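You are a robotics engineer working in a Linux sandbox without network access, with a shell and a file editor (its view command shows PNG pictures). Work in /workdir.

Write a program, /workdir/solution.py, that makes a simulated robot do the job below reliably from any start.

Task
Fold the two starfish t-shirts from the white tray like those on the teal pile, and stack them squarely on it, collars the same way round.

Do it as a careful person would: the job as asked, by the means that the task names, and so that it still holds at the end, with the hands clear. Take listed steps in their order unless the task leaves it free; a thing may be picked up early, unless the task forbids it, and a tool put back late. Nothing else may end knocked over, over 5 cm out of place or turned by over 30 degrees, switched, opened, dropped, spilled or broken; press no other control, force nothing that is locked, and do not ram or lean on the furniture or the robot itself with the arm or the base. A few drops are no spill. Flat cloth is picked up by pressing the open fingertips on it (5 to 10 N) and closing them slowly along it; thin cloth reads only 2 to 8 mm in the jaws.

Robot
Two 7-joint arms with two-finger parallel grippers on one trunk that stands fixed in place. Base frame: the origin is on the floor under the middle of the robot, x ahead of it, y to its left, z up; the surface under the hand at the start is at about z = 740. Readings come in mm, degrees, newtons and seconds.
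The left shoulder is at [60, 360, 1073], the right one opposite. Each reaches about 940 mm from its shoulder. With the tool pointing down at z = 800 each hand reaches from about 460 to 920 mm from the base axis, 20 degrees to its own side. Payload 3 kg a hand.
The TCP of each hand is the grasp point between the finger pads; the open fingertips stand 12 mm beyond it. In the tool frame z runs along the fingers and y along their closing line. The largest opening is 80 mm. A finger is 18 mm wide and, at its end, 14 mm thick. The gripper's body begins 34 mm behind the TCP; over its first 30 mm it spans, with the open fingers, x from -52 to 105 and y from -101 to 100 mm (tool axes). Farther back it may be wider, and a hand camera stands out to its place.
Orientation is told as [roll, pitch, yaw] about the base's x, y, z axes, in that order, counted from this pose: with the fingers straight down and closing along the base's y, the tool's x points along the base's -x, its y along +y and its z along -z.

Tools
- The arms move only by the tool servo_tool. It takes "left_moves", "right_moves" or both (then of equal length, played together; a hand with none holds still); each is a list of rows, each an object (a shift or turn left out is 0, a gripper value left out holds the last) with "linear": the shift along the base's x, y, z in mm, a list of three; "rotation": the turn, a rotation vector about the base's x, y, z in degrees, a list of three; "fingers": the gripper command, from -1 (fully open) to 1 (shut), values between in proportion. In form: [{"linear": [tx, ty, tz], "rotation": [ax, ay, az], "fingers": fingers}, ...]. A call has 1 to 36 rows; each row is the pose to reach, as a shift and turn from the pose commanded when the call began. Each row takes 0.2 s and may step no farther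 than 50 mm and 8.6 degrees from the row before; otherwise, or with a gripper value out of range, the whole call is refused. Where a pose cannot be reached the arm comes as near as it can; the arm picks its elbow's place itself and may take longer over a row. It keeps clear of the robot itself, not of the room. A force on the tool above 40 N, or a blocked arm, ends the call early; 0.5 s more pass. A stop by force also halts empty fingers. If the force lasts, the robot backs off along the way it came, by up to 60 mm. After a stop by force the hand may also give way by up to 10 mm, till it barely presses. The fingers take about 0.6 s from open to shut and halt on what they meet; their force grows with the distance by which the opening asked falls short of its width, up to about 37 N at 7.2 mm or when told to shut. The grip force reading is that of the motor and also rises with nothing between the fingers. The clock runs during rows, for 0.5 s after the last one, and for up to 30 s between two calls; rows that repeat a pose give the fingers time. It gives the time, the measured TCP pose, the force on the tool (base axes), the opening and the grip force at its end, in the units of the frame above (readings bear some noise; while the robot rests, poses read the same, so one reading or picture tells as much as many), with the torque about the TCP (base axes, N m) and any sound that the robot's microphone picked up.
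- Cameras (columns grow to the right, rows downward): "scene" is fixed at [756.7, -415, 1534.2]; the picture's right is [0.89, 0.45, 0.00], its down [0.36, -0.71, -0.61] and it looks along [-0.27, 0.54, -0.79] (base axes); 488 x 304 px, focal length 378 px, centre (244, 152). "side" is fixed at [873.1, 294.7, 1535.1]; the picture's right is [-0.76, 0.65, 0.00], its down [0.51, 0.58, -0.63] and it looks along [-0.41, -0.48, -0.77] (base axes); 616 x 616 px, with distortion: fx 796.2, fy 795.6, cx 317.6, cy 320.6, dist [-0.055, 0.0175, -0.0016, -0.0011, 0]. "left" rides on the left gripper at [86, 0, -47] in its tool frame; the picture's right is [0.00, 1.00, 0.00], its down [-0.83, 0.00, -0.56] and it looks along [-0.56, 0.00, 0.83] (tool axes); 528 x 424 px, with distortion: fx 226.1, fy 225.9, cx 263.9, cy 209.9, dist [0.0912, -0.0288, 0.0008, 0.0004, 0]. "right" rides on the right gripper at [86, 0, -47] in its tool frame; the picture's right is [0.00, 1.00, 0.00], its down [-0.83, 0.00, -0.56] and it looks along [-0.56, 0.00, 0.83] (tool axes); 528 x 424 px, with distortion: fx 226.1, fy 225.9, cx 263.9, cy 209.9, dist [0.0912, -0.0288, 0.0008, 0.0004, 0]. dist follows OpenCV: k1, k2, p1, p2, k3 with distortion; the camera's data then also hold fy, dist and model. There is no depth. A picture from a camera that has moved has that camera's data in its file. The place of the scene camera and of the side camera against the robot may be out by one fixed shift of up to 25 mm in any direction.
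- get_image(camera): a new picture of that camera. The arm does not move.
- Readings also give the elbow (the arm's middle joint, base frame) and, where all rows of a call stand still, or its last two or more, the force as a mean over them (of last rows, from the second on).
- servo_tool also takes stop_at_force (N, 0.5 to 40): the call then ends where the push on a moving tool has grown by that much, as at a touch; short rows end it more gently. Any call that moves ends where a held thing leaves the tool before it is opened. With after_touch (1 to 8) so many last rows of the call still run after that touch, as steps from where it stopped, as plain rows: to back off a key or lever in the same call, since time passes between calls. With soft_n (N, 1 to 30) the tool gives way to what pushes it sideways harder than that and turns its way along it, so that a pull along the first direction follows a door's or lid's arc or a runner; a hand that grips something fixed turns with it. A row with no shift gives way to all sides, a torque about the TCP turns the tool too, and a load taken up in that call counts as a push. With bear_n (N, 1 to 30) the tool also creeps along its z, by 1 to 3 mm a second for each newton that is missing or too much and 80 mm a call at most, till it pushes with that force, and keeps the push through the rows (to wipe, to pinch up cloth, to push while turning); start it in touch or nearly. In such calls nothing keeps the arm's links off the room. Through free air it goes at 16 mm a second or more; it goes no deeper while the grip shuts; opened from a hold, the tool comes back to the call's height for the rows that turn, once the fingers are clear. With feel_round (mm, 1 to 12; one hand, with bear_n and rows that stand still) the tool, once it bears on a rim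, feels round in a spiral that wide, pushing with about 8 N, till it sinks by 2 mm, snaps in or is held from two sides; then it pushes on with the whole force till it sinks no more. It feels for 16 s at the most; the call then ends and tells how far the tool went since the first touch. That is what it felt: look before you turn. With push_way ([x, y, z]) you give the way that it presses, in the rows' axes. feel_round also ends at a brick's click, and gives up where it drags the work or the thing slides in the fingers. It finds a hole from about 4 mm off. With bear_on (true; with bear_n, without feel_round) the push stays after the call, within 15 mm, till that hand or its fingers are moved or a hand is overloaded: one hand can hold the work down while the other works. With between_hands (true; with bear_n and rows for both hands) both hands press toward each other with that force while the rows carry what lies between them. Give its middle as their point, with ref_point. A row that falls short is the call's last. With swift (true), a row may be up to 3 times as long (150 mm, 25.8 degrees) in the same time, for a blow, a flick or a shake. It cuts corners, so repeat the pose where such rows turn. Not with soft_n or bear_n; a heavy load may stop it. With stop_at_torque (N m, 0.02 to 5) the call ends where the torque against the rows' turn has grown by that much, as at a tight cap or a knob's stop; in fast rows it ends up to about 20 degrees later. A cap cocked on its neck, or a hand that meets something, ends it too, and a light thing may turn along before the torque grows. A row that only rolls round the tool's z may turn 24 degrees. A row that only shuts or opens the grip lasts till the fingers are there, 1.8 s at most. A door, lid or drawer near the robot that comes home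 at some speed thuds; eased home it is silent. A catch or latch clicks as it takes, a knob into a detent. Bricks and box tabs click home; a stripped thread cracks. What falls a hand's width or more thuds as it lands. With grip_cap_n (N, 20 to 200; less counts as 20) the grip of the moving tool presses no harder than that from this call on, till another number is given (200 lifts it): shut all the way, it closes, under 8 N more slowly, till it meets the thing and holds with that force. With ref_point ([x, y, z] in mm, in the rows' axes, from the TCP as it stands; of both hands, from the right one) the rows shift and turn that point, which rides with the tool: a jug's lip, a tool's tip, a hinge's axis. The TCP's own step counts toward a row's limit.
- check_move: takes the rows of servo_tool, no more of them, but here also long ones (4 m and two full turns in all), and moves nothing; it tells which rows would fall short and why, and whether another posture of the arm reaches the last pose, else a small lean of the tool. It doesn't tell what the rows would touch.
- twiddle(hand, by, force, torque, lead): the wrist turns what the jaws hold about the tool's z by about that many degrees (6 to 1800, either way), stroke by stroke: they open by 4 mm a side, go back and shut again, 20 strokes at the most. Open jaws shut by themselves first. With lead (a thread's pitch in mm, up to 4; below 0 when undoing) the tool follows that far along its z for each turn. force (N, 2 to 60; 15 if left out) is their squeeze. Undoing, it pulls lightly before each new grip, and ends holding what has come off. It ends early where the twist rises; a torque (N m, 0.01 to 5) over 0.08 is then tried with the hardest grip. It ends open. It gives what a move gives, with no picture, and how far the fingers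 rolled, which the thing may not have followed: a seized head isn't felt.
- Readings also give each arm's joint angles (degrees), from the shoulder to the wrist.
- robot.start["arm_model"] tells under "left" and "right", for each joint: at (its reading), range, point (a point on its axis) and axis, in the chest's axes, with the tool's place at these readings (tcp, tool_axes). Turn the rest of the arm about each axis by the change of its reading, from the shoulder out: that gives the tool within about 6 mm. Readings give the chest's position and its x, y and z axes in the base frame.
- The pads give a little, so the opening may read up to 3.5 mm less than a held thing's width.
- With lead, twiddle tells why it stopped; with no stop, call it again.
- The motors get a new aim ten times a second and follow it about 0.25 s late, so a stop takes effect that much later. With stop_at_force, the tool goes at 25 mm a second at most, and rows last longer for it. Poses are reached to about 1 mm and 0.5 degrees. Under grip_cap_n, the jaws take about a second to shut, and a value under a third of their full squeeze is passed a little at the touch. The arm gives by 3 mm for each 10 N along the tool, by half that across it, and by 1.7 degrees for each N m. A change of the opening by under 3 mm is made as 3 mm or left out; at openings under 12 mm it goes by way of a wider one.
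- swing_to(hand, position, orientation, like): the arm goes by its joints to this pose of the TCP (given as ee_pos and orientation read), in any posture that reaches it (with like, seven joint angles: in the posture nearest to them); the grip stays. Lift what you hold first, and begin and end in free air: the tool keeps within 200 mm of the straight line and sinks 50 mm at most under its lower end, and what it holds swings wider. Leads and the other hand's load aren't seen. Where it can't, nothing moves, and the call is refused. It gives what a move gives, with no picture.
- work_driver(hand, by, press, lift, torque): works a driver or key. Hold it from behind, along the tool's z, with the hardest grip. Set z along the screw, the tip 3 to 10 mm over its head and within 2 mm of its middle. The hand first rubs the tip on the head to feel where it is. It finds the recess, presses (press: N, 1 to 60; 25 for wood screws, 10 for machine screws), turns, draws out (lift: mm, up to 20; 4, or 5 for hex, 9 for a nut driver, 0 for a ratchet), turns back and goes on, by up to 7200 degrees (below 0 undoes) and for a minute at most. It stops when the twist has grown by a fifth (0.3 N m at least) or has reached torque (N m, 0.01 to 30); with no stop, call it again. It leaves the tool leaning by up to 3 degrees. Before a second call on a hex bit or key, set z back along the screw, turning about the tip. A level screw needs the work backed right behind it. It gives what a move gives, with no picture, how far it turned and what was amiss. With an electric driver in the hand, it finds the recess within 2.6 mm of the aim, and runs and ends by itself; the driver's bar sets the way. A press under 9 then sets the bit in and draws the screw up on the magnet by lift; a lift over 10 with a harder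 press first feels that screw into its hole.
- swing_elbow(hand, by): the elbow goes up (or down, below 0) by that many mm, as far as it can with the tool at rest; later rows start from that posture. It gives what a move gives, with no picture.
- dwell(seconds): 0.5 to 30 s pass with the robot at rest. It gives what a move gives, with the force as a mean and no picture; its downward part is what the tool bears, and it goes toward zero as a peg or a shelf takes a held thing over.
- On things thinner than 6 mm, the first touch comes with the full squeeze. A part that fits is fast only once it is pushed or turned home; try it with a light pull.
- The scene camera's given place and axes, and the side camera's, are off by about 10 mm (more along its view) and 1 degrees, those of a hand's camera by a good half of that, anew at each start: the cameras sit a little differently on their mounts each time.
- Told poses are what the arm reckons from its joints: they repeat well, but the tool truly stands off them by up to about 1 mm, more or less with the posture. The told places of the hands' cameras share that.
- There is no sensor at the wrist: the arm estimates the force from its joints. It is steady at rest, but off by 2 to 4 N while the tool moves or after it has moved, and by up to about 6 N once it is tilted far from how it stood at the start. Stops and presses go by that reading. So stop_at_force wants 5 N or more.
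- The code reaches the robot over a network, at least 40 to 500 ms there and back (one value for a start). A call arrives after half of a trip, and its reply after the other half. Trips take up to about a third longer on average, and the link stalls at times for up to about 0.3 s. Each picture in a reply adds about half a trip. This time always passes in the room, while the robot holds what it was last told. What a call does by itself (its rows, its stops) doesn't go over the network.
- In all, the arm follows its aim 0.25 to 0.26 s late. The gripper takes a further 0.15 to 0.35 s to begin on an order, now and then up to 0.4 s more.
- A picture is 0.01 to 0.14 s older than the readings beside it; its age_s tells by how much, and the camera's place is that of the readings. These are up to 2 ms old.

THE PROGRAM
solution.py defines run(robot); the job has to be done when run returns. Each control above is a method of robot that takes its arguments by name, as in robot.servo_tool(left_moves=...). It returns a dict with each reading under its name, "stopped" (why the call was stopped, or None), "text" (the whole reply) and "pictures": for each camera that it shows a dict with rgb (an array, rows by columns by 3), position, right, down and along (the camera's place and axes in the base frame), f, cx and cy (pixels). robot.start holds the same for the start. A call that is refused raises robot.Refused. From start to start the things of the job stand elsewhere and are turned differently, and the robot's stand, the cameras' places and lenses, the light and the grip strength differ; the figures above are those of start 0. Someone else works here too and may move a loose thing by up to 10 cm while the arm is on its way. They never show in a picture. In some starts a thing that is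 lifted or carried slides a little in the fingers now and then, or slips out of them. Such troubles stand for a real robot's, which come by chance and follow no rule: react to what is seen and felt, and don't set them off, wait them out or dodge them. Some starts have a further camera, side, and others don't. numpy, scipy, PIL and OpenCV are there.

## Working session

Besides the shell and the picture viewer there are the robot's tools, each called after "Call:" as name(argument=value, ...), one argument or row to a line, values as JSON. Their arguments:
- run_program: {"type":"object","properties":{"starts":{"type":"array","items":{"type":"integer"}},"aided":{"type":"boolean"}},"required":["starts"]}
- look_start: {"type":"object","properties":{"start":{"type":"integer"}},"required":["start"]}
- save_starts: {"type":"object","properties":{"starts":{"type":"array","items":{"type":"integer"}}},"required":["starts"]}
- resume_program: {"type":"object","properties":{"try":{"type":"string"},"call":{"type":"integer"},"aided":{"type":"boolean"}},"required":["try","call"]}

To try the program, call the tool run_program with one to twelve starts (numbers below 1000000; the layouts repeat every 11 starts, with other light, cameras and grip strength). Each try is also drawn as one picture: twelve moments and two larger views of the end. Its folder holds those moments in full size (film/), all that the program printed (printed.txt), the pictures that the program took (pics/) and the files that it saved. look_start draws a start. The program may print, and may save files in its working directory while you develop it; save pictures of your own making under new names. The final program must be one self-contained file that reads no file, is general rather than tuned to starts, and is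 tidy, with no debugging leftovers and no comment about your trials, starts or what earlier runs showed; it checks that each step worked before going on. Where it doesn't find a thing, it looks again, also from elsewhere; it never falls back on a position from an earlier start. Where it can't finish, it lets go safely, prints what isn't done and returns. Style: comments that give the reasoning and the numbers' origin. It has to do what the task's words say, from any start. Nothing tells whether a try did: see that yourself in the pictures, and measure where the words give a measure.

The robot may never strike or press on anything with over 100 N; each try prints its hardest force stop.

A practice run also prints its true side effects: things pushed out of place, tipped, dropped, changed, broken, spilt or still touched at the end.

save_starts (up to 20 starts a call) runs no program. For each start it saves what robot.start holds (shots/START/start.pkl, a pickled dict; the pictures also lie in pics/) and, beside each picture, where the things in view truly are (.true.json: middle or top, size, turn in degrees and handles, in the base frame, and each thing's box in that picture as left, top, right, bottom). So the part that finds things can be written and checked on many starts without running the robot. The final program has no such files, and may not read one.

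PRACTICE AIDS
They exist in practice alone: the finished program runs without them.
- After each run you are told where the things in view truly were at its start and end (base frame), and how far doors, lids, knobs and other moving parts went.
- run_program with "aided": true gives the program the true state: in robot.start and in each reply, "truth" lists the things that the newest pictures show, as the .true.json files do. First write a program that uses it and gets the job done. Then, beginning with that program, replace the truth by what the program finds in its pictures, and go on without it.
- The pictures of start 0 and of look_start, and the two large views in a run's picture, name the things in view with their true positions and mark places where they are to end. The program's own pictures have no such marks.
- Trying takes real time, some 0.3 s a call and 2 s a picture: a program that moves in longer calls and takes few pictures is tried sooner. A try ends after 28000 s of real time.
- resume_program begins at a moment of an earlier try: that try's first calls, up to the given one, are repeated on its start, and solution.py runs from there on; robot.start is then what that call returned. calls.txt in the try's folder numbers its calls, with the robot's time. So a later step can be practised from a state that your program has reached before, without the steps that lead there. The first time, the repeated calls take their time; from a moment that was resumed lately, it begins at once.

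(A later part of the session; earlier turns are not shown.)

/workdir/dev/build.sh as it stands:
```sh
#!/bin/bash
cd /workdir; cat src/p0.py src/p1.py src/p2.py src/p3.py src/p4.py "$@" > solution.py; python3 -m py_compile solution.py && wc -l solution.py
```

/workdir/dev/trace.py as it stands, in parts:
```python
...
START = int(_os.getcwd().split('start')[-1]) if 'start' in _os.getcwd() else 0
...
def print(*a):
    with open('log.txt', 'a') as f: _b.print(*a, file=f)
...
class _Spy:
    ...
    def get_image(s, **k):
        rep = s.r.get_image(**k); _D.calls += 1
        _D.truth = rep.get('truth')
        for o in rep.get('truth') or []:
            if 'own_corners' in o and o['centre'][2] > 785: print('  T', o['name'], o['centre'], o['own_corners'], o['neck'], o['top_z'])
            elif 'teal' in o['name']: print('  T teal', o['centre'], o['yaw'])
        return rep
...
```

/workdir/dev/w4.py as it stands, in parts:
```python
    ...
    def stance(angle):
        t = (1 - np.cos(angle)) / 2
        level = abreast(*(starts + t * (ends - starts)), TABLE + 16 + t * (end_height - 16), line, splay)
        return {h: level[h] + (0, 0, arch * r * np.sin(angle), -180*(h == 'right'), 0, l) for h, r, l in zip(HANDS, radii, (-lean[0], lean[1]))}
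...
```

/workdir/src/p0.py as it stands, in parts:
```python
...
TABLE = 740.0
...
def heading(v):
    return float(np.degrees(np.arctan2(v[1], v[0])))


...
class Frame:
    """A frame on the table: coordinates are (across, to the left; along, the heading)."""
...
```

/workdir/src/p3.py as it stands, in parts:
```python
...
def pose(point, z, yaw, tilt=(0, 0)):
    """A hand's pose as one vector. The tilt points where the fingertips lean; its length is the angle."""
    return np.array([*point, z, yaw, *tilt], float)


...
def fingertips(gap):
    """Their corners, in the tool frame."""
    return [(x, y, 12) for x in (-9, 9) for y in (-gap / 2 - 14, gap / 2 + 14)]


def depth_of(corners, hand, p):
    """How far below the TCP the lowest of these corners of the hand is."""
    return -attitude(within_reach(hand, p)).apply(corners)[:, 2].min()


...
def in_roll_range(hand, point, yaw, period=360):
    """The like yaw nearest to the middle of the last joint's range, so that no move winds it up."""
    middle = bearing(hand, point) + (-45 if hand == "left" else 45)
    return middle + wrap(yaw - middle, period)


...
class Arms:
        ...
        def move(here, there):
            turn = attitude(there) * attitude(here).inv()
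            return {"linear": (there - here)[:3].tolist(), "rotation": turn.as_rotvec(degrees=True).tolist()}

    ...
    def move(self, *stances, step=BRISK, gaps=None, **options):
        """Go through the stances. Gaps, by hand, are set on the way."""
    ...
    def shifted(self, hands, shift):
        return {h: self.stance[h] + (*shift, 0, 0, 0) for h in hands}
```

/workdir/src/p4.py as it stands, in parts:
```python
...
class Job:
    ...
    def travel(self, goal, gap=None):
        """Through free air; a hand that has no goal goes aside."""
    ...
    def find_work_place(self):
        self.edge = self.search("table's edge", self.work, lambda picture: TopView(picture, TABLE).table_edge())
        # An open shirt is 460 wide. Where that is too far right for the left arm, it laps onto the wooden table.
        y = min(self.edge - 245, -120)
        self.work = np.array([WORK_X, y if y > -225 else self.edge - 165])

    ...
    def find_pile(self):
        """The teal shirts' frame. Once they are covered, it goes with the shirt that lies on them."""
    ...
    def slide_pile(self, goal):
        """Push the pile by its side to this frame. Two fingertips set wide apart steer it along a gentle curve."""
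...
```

View /workdir/tmp/a.png

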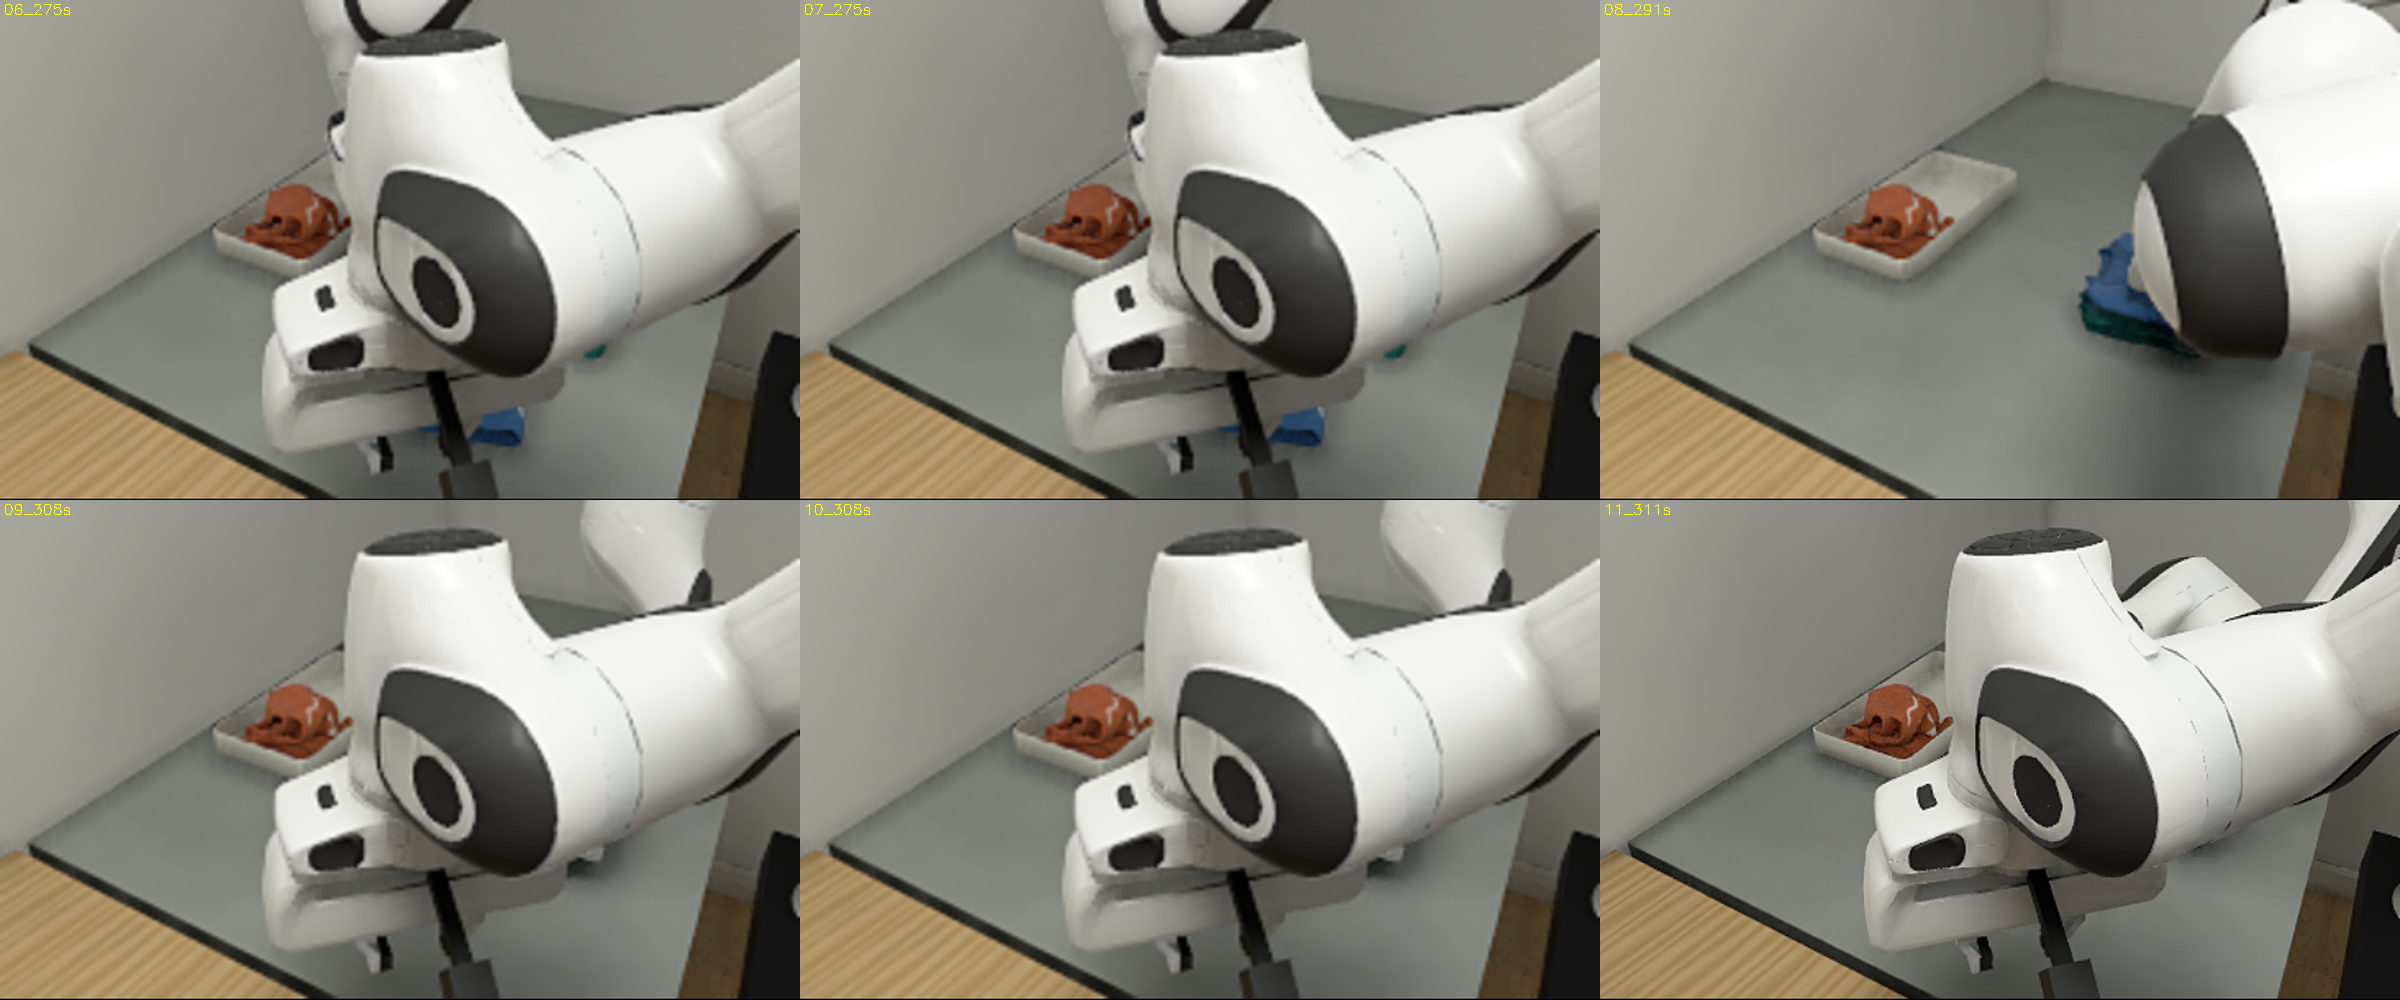

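```bash
cd /workdir; cat > dev/w7.py <<'E'
REAL = 600
def _do(self):
    self.find_work_place()
    pile = self.find_pile()
    lean, clear = [(45, 3), (45, 6), (35, 3), (35, 6), (55, 0), (45, 1)][START % 6]
    print('variant', lean, clear)
    for side in (1, -1):
        pile = self.find_pile()
        push = side * pile.left
        def hand(short, z):
            point = pile.origin - (90 + 9 + lean / 8 + short) * push
            return {'right': pose(point, z, in_roll_range('right', point, heading(-push)), lean * push)}
        self.travel(hand(20, TABLE + 150), gap=80)
        self.arms.move(hand(20, TABLE + 35))
        self.arms.move(hand(20, TABLE + 2), step=3, stop_at_force=5)
        z = self.arms.stance['right'][2]
        print('TOUCH', round(z - TABLE, 1), 'model', round(depth_of(fingertips(80), 'right', hand(20, z)['right']), 1), 'tilt', self.arms.stance['right'][4:].round(1))
        z = TABLE + depth_of(fingertips(80), 'right', hand(20, z)['right']) + clear
        if lean == 55: z = self.arms.stance['right'][2] + 5
        self.arms.move(hand(20, z))
        try:
            for s in (-50, -120):
                self.arms.move(hand(s, z), step=25)
        except Setback as e: print('JAM', e)
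        self.arms.move(self.arms.shifted(['right'], (*-25 * push, 10)), self.arms.shifted(['right'], (*-25 * push, 150)))
    self.find_pile()
    if START == 0:
        self.travel({'right': pose((600, -60), 1000, 0), 'left': pose((600, 200), 1000, 90 - 180, (0, -55))}, gap=80)
        cv2.imwrite('hand.png', self.robot.get_image(camera='left')['pictures']['left']['rgb'][..., ::-1])
Job.do = _do
E
dev/build.sh dev/trace.py dev/w7.py
```

```text
1316 solution.py
```

Call:
run_program(
  starts=[0,1,2,3,4,5],
  aided=true,
)

```text
start 0: the program ran to its end; ended at 34 s after 20 calls; force stops 1, the hardest at 40 N; side effects: tee pile was pushed out of place; picture: runs/027_start0/film.png
truly, at the start (base frame, mm): orange t-shirt middle [366.0, -182.0, 780.0], its own corners (two of the hem, then the upper outer ends) [[451.0, -178.0, 751.0], [374.0, -150.0, 746.0], [308.0, -102.0, 747.0], [383.0, -265.0, 751.0]], the middle of its top edge [281.0, -203.0, 755.0], 19% lying open; blue t-shirt middle [805.0, -101.0, 770.0], its own corners (two of the hem, then the upper outer ends) [[844.0, -67.0, 742.0], [849.0, -128.0, 741.0], [840.0, -174.0, 741.0], [767.0, -81.0, 741.0]], the middle of its top edge [834.0, -152.0, 768.0], 20% lying open; t-shirt tray middle [452.0, -193.0, 762.0], turned -102.0 degrees; blue gift tray middle [608.0, 340.0, 755.0], turned -90.0 degrees
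truly, at the end (base frame, mm): orange t-shirt middle [366.0, -182.0, 780.0], its own corners (two of the hem, then the upper outer ends) [[451.0, -178.0, 751.0], [374.0, -150.0, 746.0], [308.0, -102.0, 747.0], [383.0, -265.0, 751.0]], the middle of its top edge [281.0, -203.0, 755.0], 19% lying open; blue t-shirt middle [805.0, -101.0, 770.0], its own corners (two of the hem, then the upper outer ends) [[844.0, -67.0, 742.0], [849.0, -128.0, 741.0], [840.0, -174.0, 741.0], [767.0, -81.0, 741.0]], the middle of its top edge [834.0, -152.0, 768.0], 20% lying open; folded teal t-shirt middle [454.0, -772.0, 770.0], turned -75.0 degrees; folded teal t-shirt middle [464.0, -786.0, 750.0], turned -83.0 degrees; blue gift tray middle [608.0, 340.0, 755.0], turned -90.0 degrees; t-shirt tray middle [452.0, -193.0, 762.0], turned -102.0 degrees
end 33.4 48

start 1: the program ran to its end; ended at 32 s after 23 calls; force stops 1, the hardest at 40 N; side effects: tee pile was pushed out of place; picture: runs/027_start1/film.png
truly, at the start (base frame, mm): orange t-shirt middle [398.0, -178.0, 780.0], its own corners (two of the hem, then the upper outer ends) [[483.0, -175.0, 751.0], [407.0, -145.0, 746.0], [341.0, -97.0, 747.0], [414.0, -261.0, 751.0]], the middle of its top edge [312.0, -197.0, 755.0], 19% lying open; blue t-shirt middle [809.0, -132.0, 770.0], its own corners (two of the hem, then the upper outer ends) [[854.0, -106.0, 742.0], [847.0, -167.0, 741.0], [830.0, -210.0, 741.0], [775.0, -105.0, 741.0]], the middle of its top edge [828.0, -188.0, 768.0], 20% lying open; t-shirt tray middle [484.0, -190.0, 762.0], turned -102.0 degrees; blue gift tray middle [608.0, 290.0, 755.0], turned -90.0 degrees
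truly, at the end (base frame, mm): orange t-shirt middle [398.0, -178.0, 780.0], its own corners (two of the hem, then the upper outer ends) [[483.0, -175.0, 751.0], [407.0, -145.0, 746.0], [341.0, -97.0, 747.0], [414.0, -261.0, 751.0]], the middle of its top edge [312.0, -197.0, 755.0], 19% lying open; blue t-shirt middle [809.0, -132.0, 770.0], its own corners (two of the hem, then the upper outer ends) [[854.0, -106.0, 742.0], [847.0, -167.0, 741.0], [830.0, -210.0, 741.0], [775.0, -105.0, 741.0]], the middle of its top edge [828.0, -188.0, 768.0], 20% lying open; folded teal t-shirt middle [378.0, -849.0, 770.0], turned -78.0 degrees; folded teal t-shirt middle [393.0, -841.0, 750.0], turned -82.0 degrees; blue gift tray middle [608.0, 290.0, 755.0], turned -90.0 degrees; t-shirt tray middle [484.0, -190.0, 762.0], turned -102.0 degrees
end 31.5 49

start 2: the program ran to its end; ended at 40 s after 23 calls; force stops 1, the hardest at 40 N; side effects: tee pile was pushed out of place; picture: runs/027_start2/film.png
truly, at the start (base frame, mm): orange t-shirt middle [392.0, -329.0, 780.0], its own corners (two of the hem, then the upper outer ends) [[467.0, -290.0, 751.0], [385.0, -296.0, 746.0], [305.0, -280.0, 747.0], [441.0, -397.0, 751.0]], the middle of its top edge [322.0, -383.0, 755.0], 19% lying open; blue t-shirt middle [827.0, -184.0, 770.0], its own corners (two of the hem, then the upper outer ends) [[877.0, -168.0, 742.0], [857.0, -226.0, 741.0], [830.0, -265.0, 741.0], [800.0, -150.0, 741.0]], the middle of its top edge [833.0, -243.0, 768.0], 20% lying open; t-shirt tray middle [474.0, -303.0, 762.0], turned -77.0 degrees; blue gift tray middle [608.0, 240.0, 755.0], turned -90.0 degrees
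truly, at the end (base frame, mm): orange t-shirt middle [392.0, -329.0, 780.0], its own corners (two of the hem, then the upper outer ends) [[467.0, -290.0, 751.0], [385.0, -296.0, 746.0], [305.0, -280.0, 747.0], [441.0, -397.0, 751.0]], the middle of its top edge [322.0, -383.0, 755.0], 19% lying open; blue t-shirt middle [827.0, -184.0, 770.0], its own corners (two of the hem, then the upper outer ends) [[877.0, -168.0, 742.0], [857.0, -226.0, 741.0], [830.0, -265.0, 741.0], [800.0, -150.0, 741.0]], the middle of its top edge [833.0, -243.0, 768.0], 20% lying open; folded teal t-shirt middle [394.0, -887.0, 770.0], turned -89.0 degrees; folded teal t-shirt middle [406.0, -890.0, 750.0], turned -94.0 degrees; blue gift tray middle [608.0, 240.0, 755.0], turned -90.0 degrees
end 39.4 57

start 3: the program ran to its end; ended at 37 s after 24 calls; force stops 1, the hardest at 40 N; side effects: none; picture: runs/027_start3/film.png
truly, at the start (base frame, mm): orange t-shirt middle [383.0, -241.0, 780.0], its own corners (two of the hem, then the upper outer ends) [[467.0, -236.0, 751.0], [390.0, -208.0, 746.0], [323.0, -162.0, 746.0], [401.0, -324.0, 751.0]], the middle of its top edge [297.0, -264.0, 755.0], 19% lying open; blue t-shirt middle [818.0, -176.0, 770.0], its own corners (two of the hem, then the upper outer ends) [[870.0, -172.0, 742.0], [837.0, -224.0, 741.0], [802.0, -255.0, 741.0], [799.0, -136.0, 741.0]], the middle of its top edge [810.0, -234.0, 768.0], 20% lying open; t-shirt tray middle [469.0, -250.0, 762.0], turned -101.0 degrees; blue gift tray middle [608.0, 240.0, 755.0], turned -90.0 degrees
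truly, at the end (base frame, mm): orange t-shirt middle [383.0, -241.0, 780.0], its own corners (two of the hem, then the upper outer ends) [[467.0, -236.0, 751.0], [390.0, -208.0, 746.0], [323.0, -162.0, 746.0], [401.0, -324.0, 751.0]], the middle of its top edge [297.0, -264.0, 755.0], 19% lying open; blue t-shirt middle [818.0, -176.0, 770.0], its own corners (two of the hem, then the upper outer ends) [[870.0, -172.0, 742.0], [837.0, -224.0, 741.0], [802.0, -255.0, 741.0], [799.0, -136.0, 741.0]], the middle of its top edge [810.0, -234.0, 768.0], 20% lying open; folded teal t-shirt middle [455.0, -917.0, 770.0], turned -127.0 degrees; folded teal t-shirt middle [463.0, -923.0, 750.0], turned -128.0 degrees; blue gift tray middle [608.0, 240.0, 755.0], turned -90.0 degrees; t-shirt tray middle [469.0, -250.0, 762.0], turned -101.0 degrees
end 36.4 58

start 4: the program ran to its end; ended at 39 s after 24 calls; force stops 2, the hardest at 40 N; side effects: none; picture: runs/027_start4/film.png
truly, at the start (base frame, mm): orange t-shirt middle [363.0, -37.0, 780.0], its own corners (two of the hem, then the upper outer ends) [[440.0, -4.0, 751.0], [359.0, -4.0, 746.0], [280.0, 16.0, 747.0], [409.0, -109.0, 751.0]], the middle of its top edge [290.0, -88.0, 755.0], 19% lying open; blue t-shirt middle [791.0, 49.0, 770.0], its own corners (two of the hem, then the upper outer ends) [[839.0, 67.0, 742.0], [823.0, 8.0, 741.0], [799.0, -32.0, 741.0], [762.0, 81.0, 741.0]], the middle of its top edge [800.0, -9.0, 768.0], 20% lying open; blue gift tray middle [608.0, 440.0, 755.0], turned -90.0 degrees; t-shirt tray middle [447.0, -17.0, 762.0], turned -80.0 degrees
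truly, at the end (base frame, mm): orange t-shirt middle [363.0, -37.0, 780.0], its own corners (two of the hem, then the upper outer ends) [[440.0, -4.0, 751.0], [359.0, -4.0, 746.0], [280.0, 16.0, 747.0], [409.0, -109.0, 751.0]], the middle of its top edge [290.0, -88.0, 755.0], 19% lying open; blue t-shirt middle [791.0, 49.0, 770.0], its own corners (two of the hem, then the upper outer ends) [[839.0, 67.0, 742.0], [823.0, 8.0, 741.0], [799.0, -32.0, 741.0], [762.0, 81.0, 741.0]], the middle of its top edge [800.0, -9.0, 768.0], 20% lying open; folded teal t-shirt middle [465.0, -764.0, 770.0], turned -106.0 degrees; folded teal t-shirt middle [472.0, -761.0, 750.0], turned -106.0 degrees; t-shirt tray middle [447.0, -17.0, 762.0], turned -80.0 degrees; blue gift tray middle [608.0, 440.0, 755.0], turned -90.0 degrees
end 38.4 56

start 5: the program ran to its end; ended at 35 s after 23 calls; force stops 2, the hardest at 40 N; side effects: none; picture: runs/027_start5/film.png
truly, at the start (base frame, mm): orange t-shirt middle [391.0, -185.0, 780.0], its own corners (two of the hem, then the upper outer ends) [[460.0, -137.0, 751.0], [380.0, -153.0, 746.0], [299.0, -148.0, 746.0], [449.0, -246.0, 751.0]], the middle of its top edge [329.0, -248.0, 755.0], 19% lying open; blue t-shirt middle [780.0, -72.0, 770.0], its own corners (two of the hem, then the upper outer ends) [[827.0, -49.0, 742.0], [815.0, -109.0, 741.0], [794.0, -151.0, 741.0], [749.0, -42.0, 741.0]], the middle of its top edge [794.0, -129.0, 768.0], 20% lying open; blue gift tray middle [608.0, 340.0, 755.0], turned -90.0 degrees; t-shirt tray middle [469.0, -148.0, 762.0], turned -69.0 degrees
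truly, at the end (base frame, mm): orange t-shirt middle [391.0, -185.0, 780.0], its own corners (two of the hem, then the upper outer ends) [[460.0, -137.0, 751.0], [380.0, -153.0, 746.0], [299.0, -148.0, 746.0], [449.0, -246.0, 751.0]], the middle of its top edge [329.0, -248.0, 755.0], 19% lying open; blue t-shirt middle [780.0, -72.0, 770.0], its own corners (two of the hem, then the upper outer ends) [[827.0, -49.0, 742.0], [815.0, -109.0, 741.0], [794.0, -151.0, 741.0], [749.0, -42.0, 741.0]], the middle of its top edge [794.0, -129.0, 768.0], 20% lying open; folded teal t-shirt middle [454.0, -823.0, 770.0], turned -93.0 degrees; folded teal t-shirt middle [458.0, -828.0, 750.0], turned -97.0 degrees; blue gift tray middle [608.0, 340.0, 755.0], turned -90.0 degrees; t-shirt tray middle [469.0, -148.0, 762.0], turned -69.0 degrees
end 34.3 51
```

```bash
cd /workdir; for s in 0 1 2 3 4 5; do echo == $s; grep -v "VIEW\|PACKET\|find_packet\|stops so far: [0-9]*, the hardest at 40 N'\]" runs/027_start$s/log.txt | sed 's/|l [^|]*//; s/J=.*//' | cut -c1-150; done
```

```text
== 0
  1 _do/find_work_place          n= 3 t=  1.7 dt=1.7 real=2 |r [572, -120, 1144] F=[0, 0, -1] g=79.9 
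  T teal [480.0, -884.0, 770.0] -74.0
  T teal [481.0, -878.0, 750.0] -75.0
variant 45 3
  T teal [480.0, -884.0, 770.0] -74.0
  T teal [481.0, -878.0, 750.0] -75.0
  7 run/_do                      n= 5 t= 10.4 dt=3.0 real=3 |r [513, -1003, 890] F=[-2, 0, 0] g=79.9 
  8 run/_do                      n= 3 t= 12.0 dt=1.6 real=2 |r [511, -1004, 774] F=[0, 1, -2] g=79.9 
  9 run/_do                      n=11 t= 13.7 dt=1.7 real=2 |r [511, -1004, 766] F=[-1, 1, 0] g=79.9 
TOUCH 26.2 model 25.9 tilt [13.7  6.6]
 10 run/_do                      n= 1 t= 15.4 dt=1.7 real=3 |r [510, -1004, 768] F=[-1, 0, 0] g=79.9 
 11 run/_do                      n= 3 t= 16.9 dt=1.5 real=3 |r [492, -937, 769] F=[0, 2, 0] g=79.9 
 12 run/_do                      n= 3 t= 18.3 dt=1.4 real=3 |r [475, -870, 773] F=[1, -2, 3] g=79.9 
 13 run/_do                      n= 5 t= 20.0 dt=1.7 real=2 |r [481, -893, 918] F=[0, 0, 0] g=79.9 
  T teal [454.0, -772.0, 770.0] -75.0
  T teal [464.0, -786.0, 750.0] -83.0
 16 run/_do                      n= 6 t= 25.2 dt=2.8 real=3 |r [433, -656, 890] F=[-2, 0, 0] g=79.9 
 17 run/_do                      n= 3 t= 26.5 dt=1.3 real=1 |r [431, -657, 775] F=[-1, 2, 0] g=79.9 
 18 run/_do                      n=12 t= 28.9 dt=2.4 real=3 |r [432, -656, 755] F=[-2, 1, 2] g=79.9 
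     >> ['stops so far: 1, the hardest at 40 N', 'stopped in row 9 (right hand): the force on the tool passed its limit at 40 N (the readings are from
 19 run/let_go                   n= 1 t= 31.1 dt=2.2 real=3 |r [434, -656, 755] F=[-1, 1, 1] g=39.9 
 20 run/let_go                   n= 4 t= 33.4 dt=2.3 real=2 |r [434, -656, 909] F=[0, 0, 2] g=39.9 
Not done: stopped in row 9 (right hand): the force on the tool passed its limit at 40 N (the readings are from after the stop); the commanded pose is 
== 1
  1 _do/find_work_place          n= 3 t=  2.2 dt=2.2 real=2 |r [572, -120, 1144] F=[-1, 0, -1] g=80.1 
  T teal [411.0, -930.0, 770.0] -73.0
  T teal [412.0, -924.0, 750.0] -74.0
variant 45 6
  T teal [411.0, -930.0, 770.0] -73.0
  T teal [412.0, -924.0, 750.0] -74.0
  7 run/_do                      n= 5 t=  9.9 dt=2.8 real=3 |r [439, -1051, 889] F=[1, 0, -2] g=80.1 
  8 run/_do                      n= 3 t= 11.2 dt=1.3 real=1 |r [442, -1051, 775] F=[0, 0, 0] g=80.1 
  9 run/_do                      n=12 t= 13.3 dt=2.1 real=3 |r [442, -1050, 762] F=[0, -2, -1] g=80.1 
TOUCH 21.6 model 21.8 tilt [10.   1.9]
 10 run/_do                      n= 1 t= 14.1 dt=0.8 real=2 |r [442, -1050, 767] F=[0, 0, -2] g=80.1 
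 11 run/_do                      n= 3 t= 15.3 dt=1.2 real=2 |r [422, -983, 768] F=[2, 1, 0] g=80.1 
 12 run/_do                      n= 3 t= 16.4 dt=1.1 real=2 |r [405, -917, 773] F=[3, -5, 7] g=80.1 
 13 run/_do                      n= 5 t= 18.0 dt=1.6 real=3 |r [410, -939, 918] F=[1, 1, 0] g=80.1 
  T teal [380.0, -821.0, 770.0] -74.0
  T teal [392.0, -834.0, 750.0] -82.0
 16 run/_do                      n= 6 t= 21.8 dt=2.5 real=3 |r [358, -709, 891] F=[2, -2, 0] g=80.1 
 17 run/_do                      n= 3 t= 23.0 dt=1.2 real=2 |r [358, -713, 775] F=[2, -2, 1] g=80.1 
 18 run/_do                      n=11 t= 25.4 dt=2.4 real=3 |r [358, -711, 755] F=[2, -2, -1] g=80.1 
TOUCH 14.7 model 14.8 tilt [  8.2 -44.1]
 19 run/_do                      n= 1 t= 26.2 dt=0.8 real=1 |r [359, -712, 760] F=[2, -2, -1] g=80.1 
 20 run/_do                      n= 3 t= 27.3 dt=1.1 real=2 |r [365, -745, 761] F=[1, -2, -1] g=80.1 
     >> ['stops so far: 1, the hardest at 40 N', 'stopped in row 3 (right hand): the force on the tool passed its limit at 40 N (the readings are from
JAM stopped in row 3 (right hand): the force on the tool passed its limit at 40 N (the readings are from after the stop); the commanded pose is now th
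 21 run/_do                      n= 5 t= 28.8 dt=1.5 real=2 |r [360, -720, 910] F=[-1, -2, -2] g=80.1 
  T teal [378.0, -849.0, 770.0] -78.0
  T teal [393.0, -841.0, 750.0] -82.0
== 2
  1 _do/find_work_place          n= 4 t=  1.8 dt=1.8 real=2 |r [571, -119, 1144] F=[-1, 1, 1] g=79.9 
  T teal [405.0, -977.0, 770.0] -85.0
  T teal [408.0, -972.0, 750.0] -86.0
variant 35 3
  T teal [405.0, -977.0, 770.0] -85.0
  T teal [408.0, -972.0, 750.0] -86.0
  7 run/_do                      n= 5 t= 11.7 dt=3.3 real=3 |r [416, -1092, 890] F=[-2, 2, 0] g=79.9 
  8 run/_do                      n= 3 t= 13.4 dt=1.7 real=2 |r [416, -1092, 775] F=[0, 2, 0] g=79.9 
  9 run/_do                      n=12 t= 15.2 dt=1.8 real=2 |r [416, -1092, 767] F=[0, 1, 0] g=79.9 
TOUCH 27.4 model 27.3 tilt [16.4 -4.9]
 10 run/_do                      n= 1 t= 16.9 dt=1.7 real=2 |r [416, -1092, 770] F=[0, 2, 0] g=79.9 
 11 run/_do                      n= 3 t= 18.4 dt=1.5 real=3 |r [412, -1022, 771] F=[1, 0, 0] g=79.9 
 12 run/_do                      n= 3 t= 19.9 dt=1.5 real=3 |r [406, -954, 772] F=[0, -2, 3] g=79.9 
 13 run/_do                      n= 5 t= 21.7 dt=1.8 real=2 |r [408, -978, 920] F=[2, 1, -1] g=79.9 
  T teal [399.0, -851.0, 770.0] -86.0
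  T teal [407.0, -870.0, 750.0] -95.0
 16 run/_do                      n= 5 t= 27.0 dt=2.6 real=3 |r [407, -731, 890] F=[-1, 0, 1] g=79.9 
 17 run/_do                      n= 3 t= 29.3 dt=2.3 real=2 |r [407, -735, 775] F=[-3, 1, 1] g=79.9 
 18 run/_do                      n=12 t= 32.1 dt=2.8 real=3 |r [406, -733, 755] F=[-2, 0, 2] g=79.9 
TOUCH 15.2 model 15.0 tilt [ -1.1 -34.9]
 19 run/_do                      n= 1 t= 33.2 dt=1.1 real=2 |r [407, -733, 758] F=[-2, 1, 0] g=79.9 
 20 run/_do                      n= 3 t= 34.8 dt=1.6 real=2 |r [405, -787, 759] F=[-3, 1, 1] g=79.9 
     >> ['stops so far: 1, the hardest at 40 N', 'stopped in row 3 (right hand): the force on the tool passed its limit at 40 N (the readings are from
JAM stopped in row 3 (right hand): the force on the tool passed its limit at 40 N (the readings are from after the stop); the commanded pose is now th
 21 run/_do                      n= 5 t= 36.7 dt=1.9 real=2 |r [404, -761, 909] F=[-1, 1, -1] g=79.9 
  T teal [394.0, -887.0, 770.0] -89.0
  T teal [406.0, -890.0, 750.0] -94.0
== 3
  1 _do/find_work_place          n= 3 t=  2.2 dt=2.2 real=3 |r [572, -120, 1144] F=[0, 1, -1] g=80.0 
  T teal [443.0, -951.0, 770.0] -124.0
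  T teal [440.0, -947.0, 750.0] -125.0
variant 35 6
  T teal [443.0, -951.0, 770.0] -124.0
  T teal [440.0, -947.0, 750.0] -125.0
  7 run/_do                      n= 7 t= 11.1 dt=2.9 real=3 |r [371, -1046, 890] F=[0, -1, 0] g=80.0 
  8 run/_do                      n= 3 t= 12.6 dt=1.5 real=2 |r [373, -1046, 778] F=[-1, 0, 1] g=80.0 
  9 run/_do                      n=12 t= 14.6 dt=2.0 real=3 |r [372, -1045, 765] F=[-2, 0, 1] g=80.0 
TOUCH 24.6 model 24.5 tilt [25.2 16.8]
 10 run/_do                      n= 1 t= 15.6 dt=1.0 real=2 |r [372, -1046, 770] F=[-1, 0, 0] g=80.0 
 11 run/_do                      n= 3 t= 17.0 dt=1.4 real=2 |r [411, -988, 773] F=[-2, 0, 4] g=79.8 
 12 run/_do                      n= 3 t= 18.4 dt=1.4 real=3 |r [449, -932, 775] F=[-4, -3, 12] g=80.0 
 13 run/_do                      n= 5 t= 20.2 dt=1.8 real=3 |r [436, -950, 917] F=[0, 0, -2] g=80.0 
  T teal [511.0, -852.0, 770.0] -121.0
  T teal [486.0, -888.0, 750.0] -130.0
 16 run/_do                      n= 3 t= 24.9 dt=2.4 real=2 |r [570, -764, 889] F=[-1, -3, 0] g=80.0 
 17 run/_do                      n= 3 t= 26.3 dt=1.4 real=3 |r [570, -764, 776] F=[-1, 0, 0] g=80.0 
 18 run/_do                      n=12 t= 29.1 dt=2.8 real=5 |r [570, -764, 754] F=[1, -1, 1] g=80.0 
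TOUCH 14.5 model 15.0 tilt [-20.8 -28.2]
 19 run/_do                      n= 1 t= 30.1 dt=1.0 real=1 |r [569, -763, 760] F=[0, -2, -1] g=80.0 
 20 run/_do                      n= 3 t= 31.5 dt=1.4 real=3 |r [529, -821, 763] F=[3, -1, -1] g=79.9 
 21 run/_do                      n= 3 t= 32.8 dt=1.3 real=2 |r [520, -835, 763] F=[0, -3, 0] g=80.0 
     >> ['stops so far: 1, the hardest at 40 N', 'stopped in row 3 (right hand): the force on the tool passed its limit at 40 N (the readings are from
JAM stopped in row 3 (right hand): the force on the tool passed its limit at 40 N (the readings are from after the stop); the commanded pose is now th
 22 run/_do                      n= 5 t= 34.8 dt=2.0 real=2 |r [534, -815, 913] F=[-1, -2, -2] g=80.0 
  T teal [455.0, -917.0, 770.0] -127.0
  T teal [463.0, -923.0, 750.0] -128.0
== 4
  1 _do/find_work_place          n= 3 t=  1.6 dt=1.6 real=2 |r [572, -120, 1144] F=[0, 1, 0] g=79.9 
  T teal [472.0, -775.0, 770.0] -105.0
  T teal [472.0, -775.0, 750.0] -106.0
variant 55 0
  T teal [472.0, -775.0, 770.0] -105.0
  T teal [472.0, -775.0, 750.0] -106.0
  7 run/_do                      n= 6 t= 10.1 dt=2.8 real=3 |r [435, -894, 889] F=[0, -1, -4] g=79.9 
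  8 run/_do                      n= 3 t= 11.7 dt=1.6 real=2 |r [440, -891, 775] F=[0, -1, -3] g=79.9 
  9 run/_do                      n=12 t= 14.1 dt=2.4 real=3 |r [439, -892, 758] F=[0, -2, -1] g=79.9 
TOUCH 18.0 model 17.6 tilt [17.4 48.6]
 10 run/_do                      n= 1 t= 15.1 dt=1.0 real=2 |r [437, -892, 762] F=[0, 0, -2] g=79.9 
 11 run/_do                      n= 3 t= 16.6 dt=1.5 real=2 |r [457, -826, 766] F=[-1, -4, 3] g=79.9 
 12 run/_do                      n= 3 t= 17.9 dt=1.3 real=3 |r [459, -816, 766] F=[-1, 0, -5] g=79.9 
     >> ['stops so far: 1, the hardest at 40 N', 'stopped in row 2 (right hand): the force on the tool passed its limit at 40 N (the readings are from
JAM stopped in row 2 (right hand): the force on the tool passed its limit at 40 N (the readings are from after the stop); the commanded pose is now th
 13 run/_do                      n= 5 t= 19.7 dt=1.8 real=2 |r [452, -840, 916] F=[0, 0, -4] g=79.9 
  T teal [485.0, -713.0, 770.0] -102.0
  T teal [484.0, -725.0, 750.0] -104.0
 16 run/_do                      n= 5 t= 25.7 dt=3.2 real=3 |r [511, -592, 889] F=[0, -1, -1] g=79.9 
 17 run/_do                      n= 3 t= 27.9 dt=2.2 real=3 |r [513, -590, 776] F=[1, 1, 0] g=79.9 
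 18 run/_do                      n=12 t= 30.4 dt=2.5 real=3 |r [513, -590, 757] F=[1, -1, -1] g=79.9 
TOUCH 16.7 model 14.3 tilt [-12.9 -53.3]
 19 run/_do                      n= 1 t= 31.4 dt=1.0 real=1 |r [512, -591, 761] F=[0, -2, -1] g=79.9 
 20 run/_do                      n= 3 t= 32.8 dt=1.4 real=3 |r [497, -658, 764] F=[2, 2, 1] g=79.9 
 21 run/_do                      n= 3 t= 34.0 dt=1.2 real=2 |r [495, -664, 764] F=[0, 0, -1] g=79.9 
     >> ['stops so far: 2, the hardest at 40 N', 'stopped in row 2 (right hand): the force on the tool passed its limit at 40 N (the readings are from
JAM stopped in row 2 (right hand): the force on the tool passed its limit at 40 N (the readings are from after the stop); the commanded pose is now th
 22 run/_do                      n= 5 t= 35.8 dt=1.8 real=2 |r [501, -639, 914] F=[1, -1, -2] g=79.9 
  T teal [465.0, -764.0, 770.0] -106.0
  T teal [472.0, -761.0, 750.0] -106.0
== 5
  1 _do/find_work_place          n= 3 t=  2.2 dt=2.2 real=2 |r [572, -120, 1144] F=[2, 2, 1] g=80.0 
  T teal [456.0, -842.0, 770.0] -94.0
  T teal [458.0, -840.0, 750.0] -95.0
variant 45 1
  T teal [456.0, -842.0, 770.0] -94.0
  T teal [458.0, -840.0, 750.0] -95.0
  7 run/_do                      n= 5 t= 10.1 dt=2.3 real=2 |r [446, -967, 890] F=[-1, 0, -1] g=80.0 
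  8 run/_do                      n= 3 t= 11.6 dt=1.5 real=1 |r [447, -966, 774] F=[-2, 1, -1] g=80.0 
  9 run/_do                      n=11 t= 13.3 dt=1.7 real=4 |r [447, -966, 766] F=[-1, 1, -2] g=80.0 
TOUCH 26.2 model 25.7 tilt [14.3 26.9]
 10 run/_do                      n= 1 t= 14.4 dt=1.1 real=1 |r [447, -966, 766] F=[0, 1, -2] g=80.0 
 11 run/_do                      n= 3 t= 15.7 dt=1.3 real=2 |r [452, -898, 768] F=[0, 2, 0] g=80.0 
 12 run/_do                      n= 3 t= 16.8 dt=1.1 real=2 |r [453, -883, 768] F=[-2, 3, -1] g=80.0 
     >> ['stops so far: 1, the hardest at 40 N', 'stopped in row 3 (right hand): the force on the tool passed its limit at 40 N (the readings are from
JAM stopped in row 3 (right hand): the force on the tool passed its limit at 40 N (the readings are from after the stop); the commanded pose is now th
 13 run/_do                      n= 5 t= 18.7 dt=1.9 real=2 |r [451, -907, 919] F=[-1, 1, -2] g=80.0 
  T teal [461.0, -780.0, 770.0] -92.0
  T teal [463.0, -791.0, 750.0] -96.0
 16 run/_do                      n= 5 t= 23.6 dt=3.2 real=4 |r [470, -659, 890] F=[0, 2, 3] g=80.0 
 17 run/_do                      n= 3 t= 25.7 dt=2.1 real=3 |r [469, -660, 776] F=[-1, 2, 2] g=80.0 
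 18 run/_do                      n=12 t= 28.2 dt=2.5 real=3 |r [468, -660, 755] F=[0, 1, 4] g=80.0 
TOUCH 15.3 model 14.8 tilt [ -3.5 -44.7]
 19 run/_do                      n= 1 t= 29.1 dt=0.9 real=1 |r [469, -659, 755] F=[0, 2, 4] g=80.0 
 20 run/_do                      n= 3 t= 30.6 dt=1.5 real=3 |r [464, -723, 757] F=[0, 1, 3] g=80.0 
     >> ['stops so far: 2, the hardest at 40 N', 'stopped in row 3 (right hand): the force on the tool passed its limit at 40 N (the readings are from
JAM stopped in row 3 (right hand): the force on the tool passed its limit at 40 N (the readings are from after the stop); the commanded pose is now th
 21 run/_do                      n= 5 t= 32.4 dt=1.8 real=2 |r [466, -698, 907] F=[1, 2, 3] g=80.0 
  T teal [454.0, -823.0, 770.0] -93.0
  T teal [458.0, -828.0, 750.0] -97.0
```

```bash
cd /workdir; cat > dev/w7.py <<'E'
REAL = 600
def _do(self):
    self.find_work_place()
    lean, clear = [(0, 3), (12, 2), (18, 2), (24, 2), (18, 4), (28, 1.5)][START % 6]
    print('variant', lean, clear)
    if START == 0:
        for k, (yaw, dz) in enumerate(((0, 0), (-90, 0))):
            self.travel({'right': pose((560, -40), 1000, yaw), 'left': pose((560, 200), 960, -90, (0, -50))}, gap=80)
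            p = self.robot.get_image(camera='left')['pictures']['left']
            _pickle.dump((p, self.arms.stance), open(f'hand{k}.pkl', 'wb'))
            cv2.imwrite(f'hand{k}.png', p['rgb'][..., ::-1])
    home = self.find_pile()
    goal = Frame((450, -520), 0)
    self.slide_pile(goal)
    pile = self.find_pile()
    push = -pile.left
    def hand(short, z):
        point = pile.origin - (90 + 9 + lean / 6 + short) * push
        return {'right': pose(point, z, in_roll_range('right', point, heading(push)), lean * push)}
    self.travel(hand(20, TABLE + 170), gap=80)
    z = TABLE + depth_of(fingertips(80), 'right', hand(20, TABLE + 15)['right']) + clear
    self.arms.move(hand(20, z))
    try:
        for s in (-60, -160, -300):
            self.arms.move(hand(s, z), step=25)
    except Setback as e: print('JAM', e)
    self.arms.move(self.arms.shifted(['right'], (*-25 * push, 10)), self.arms.shifted(['right'], (*-25 * push, 150)))
    self.pile = Frame(self.arms.stance['right'][:2] + 120 * push, 0)
    self.find_pile()
Job.do = _do
E
dev/build.sh dev/trace.py dev/w7.py
```

```text
1316 solution.py
```

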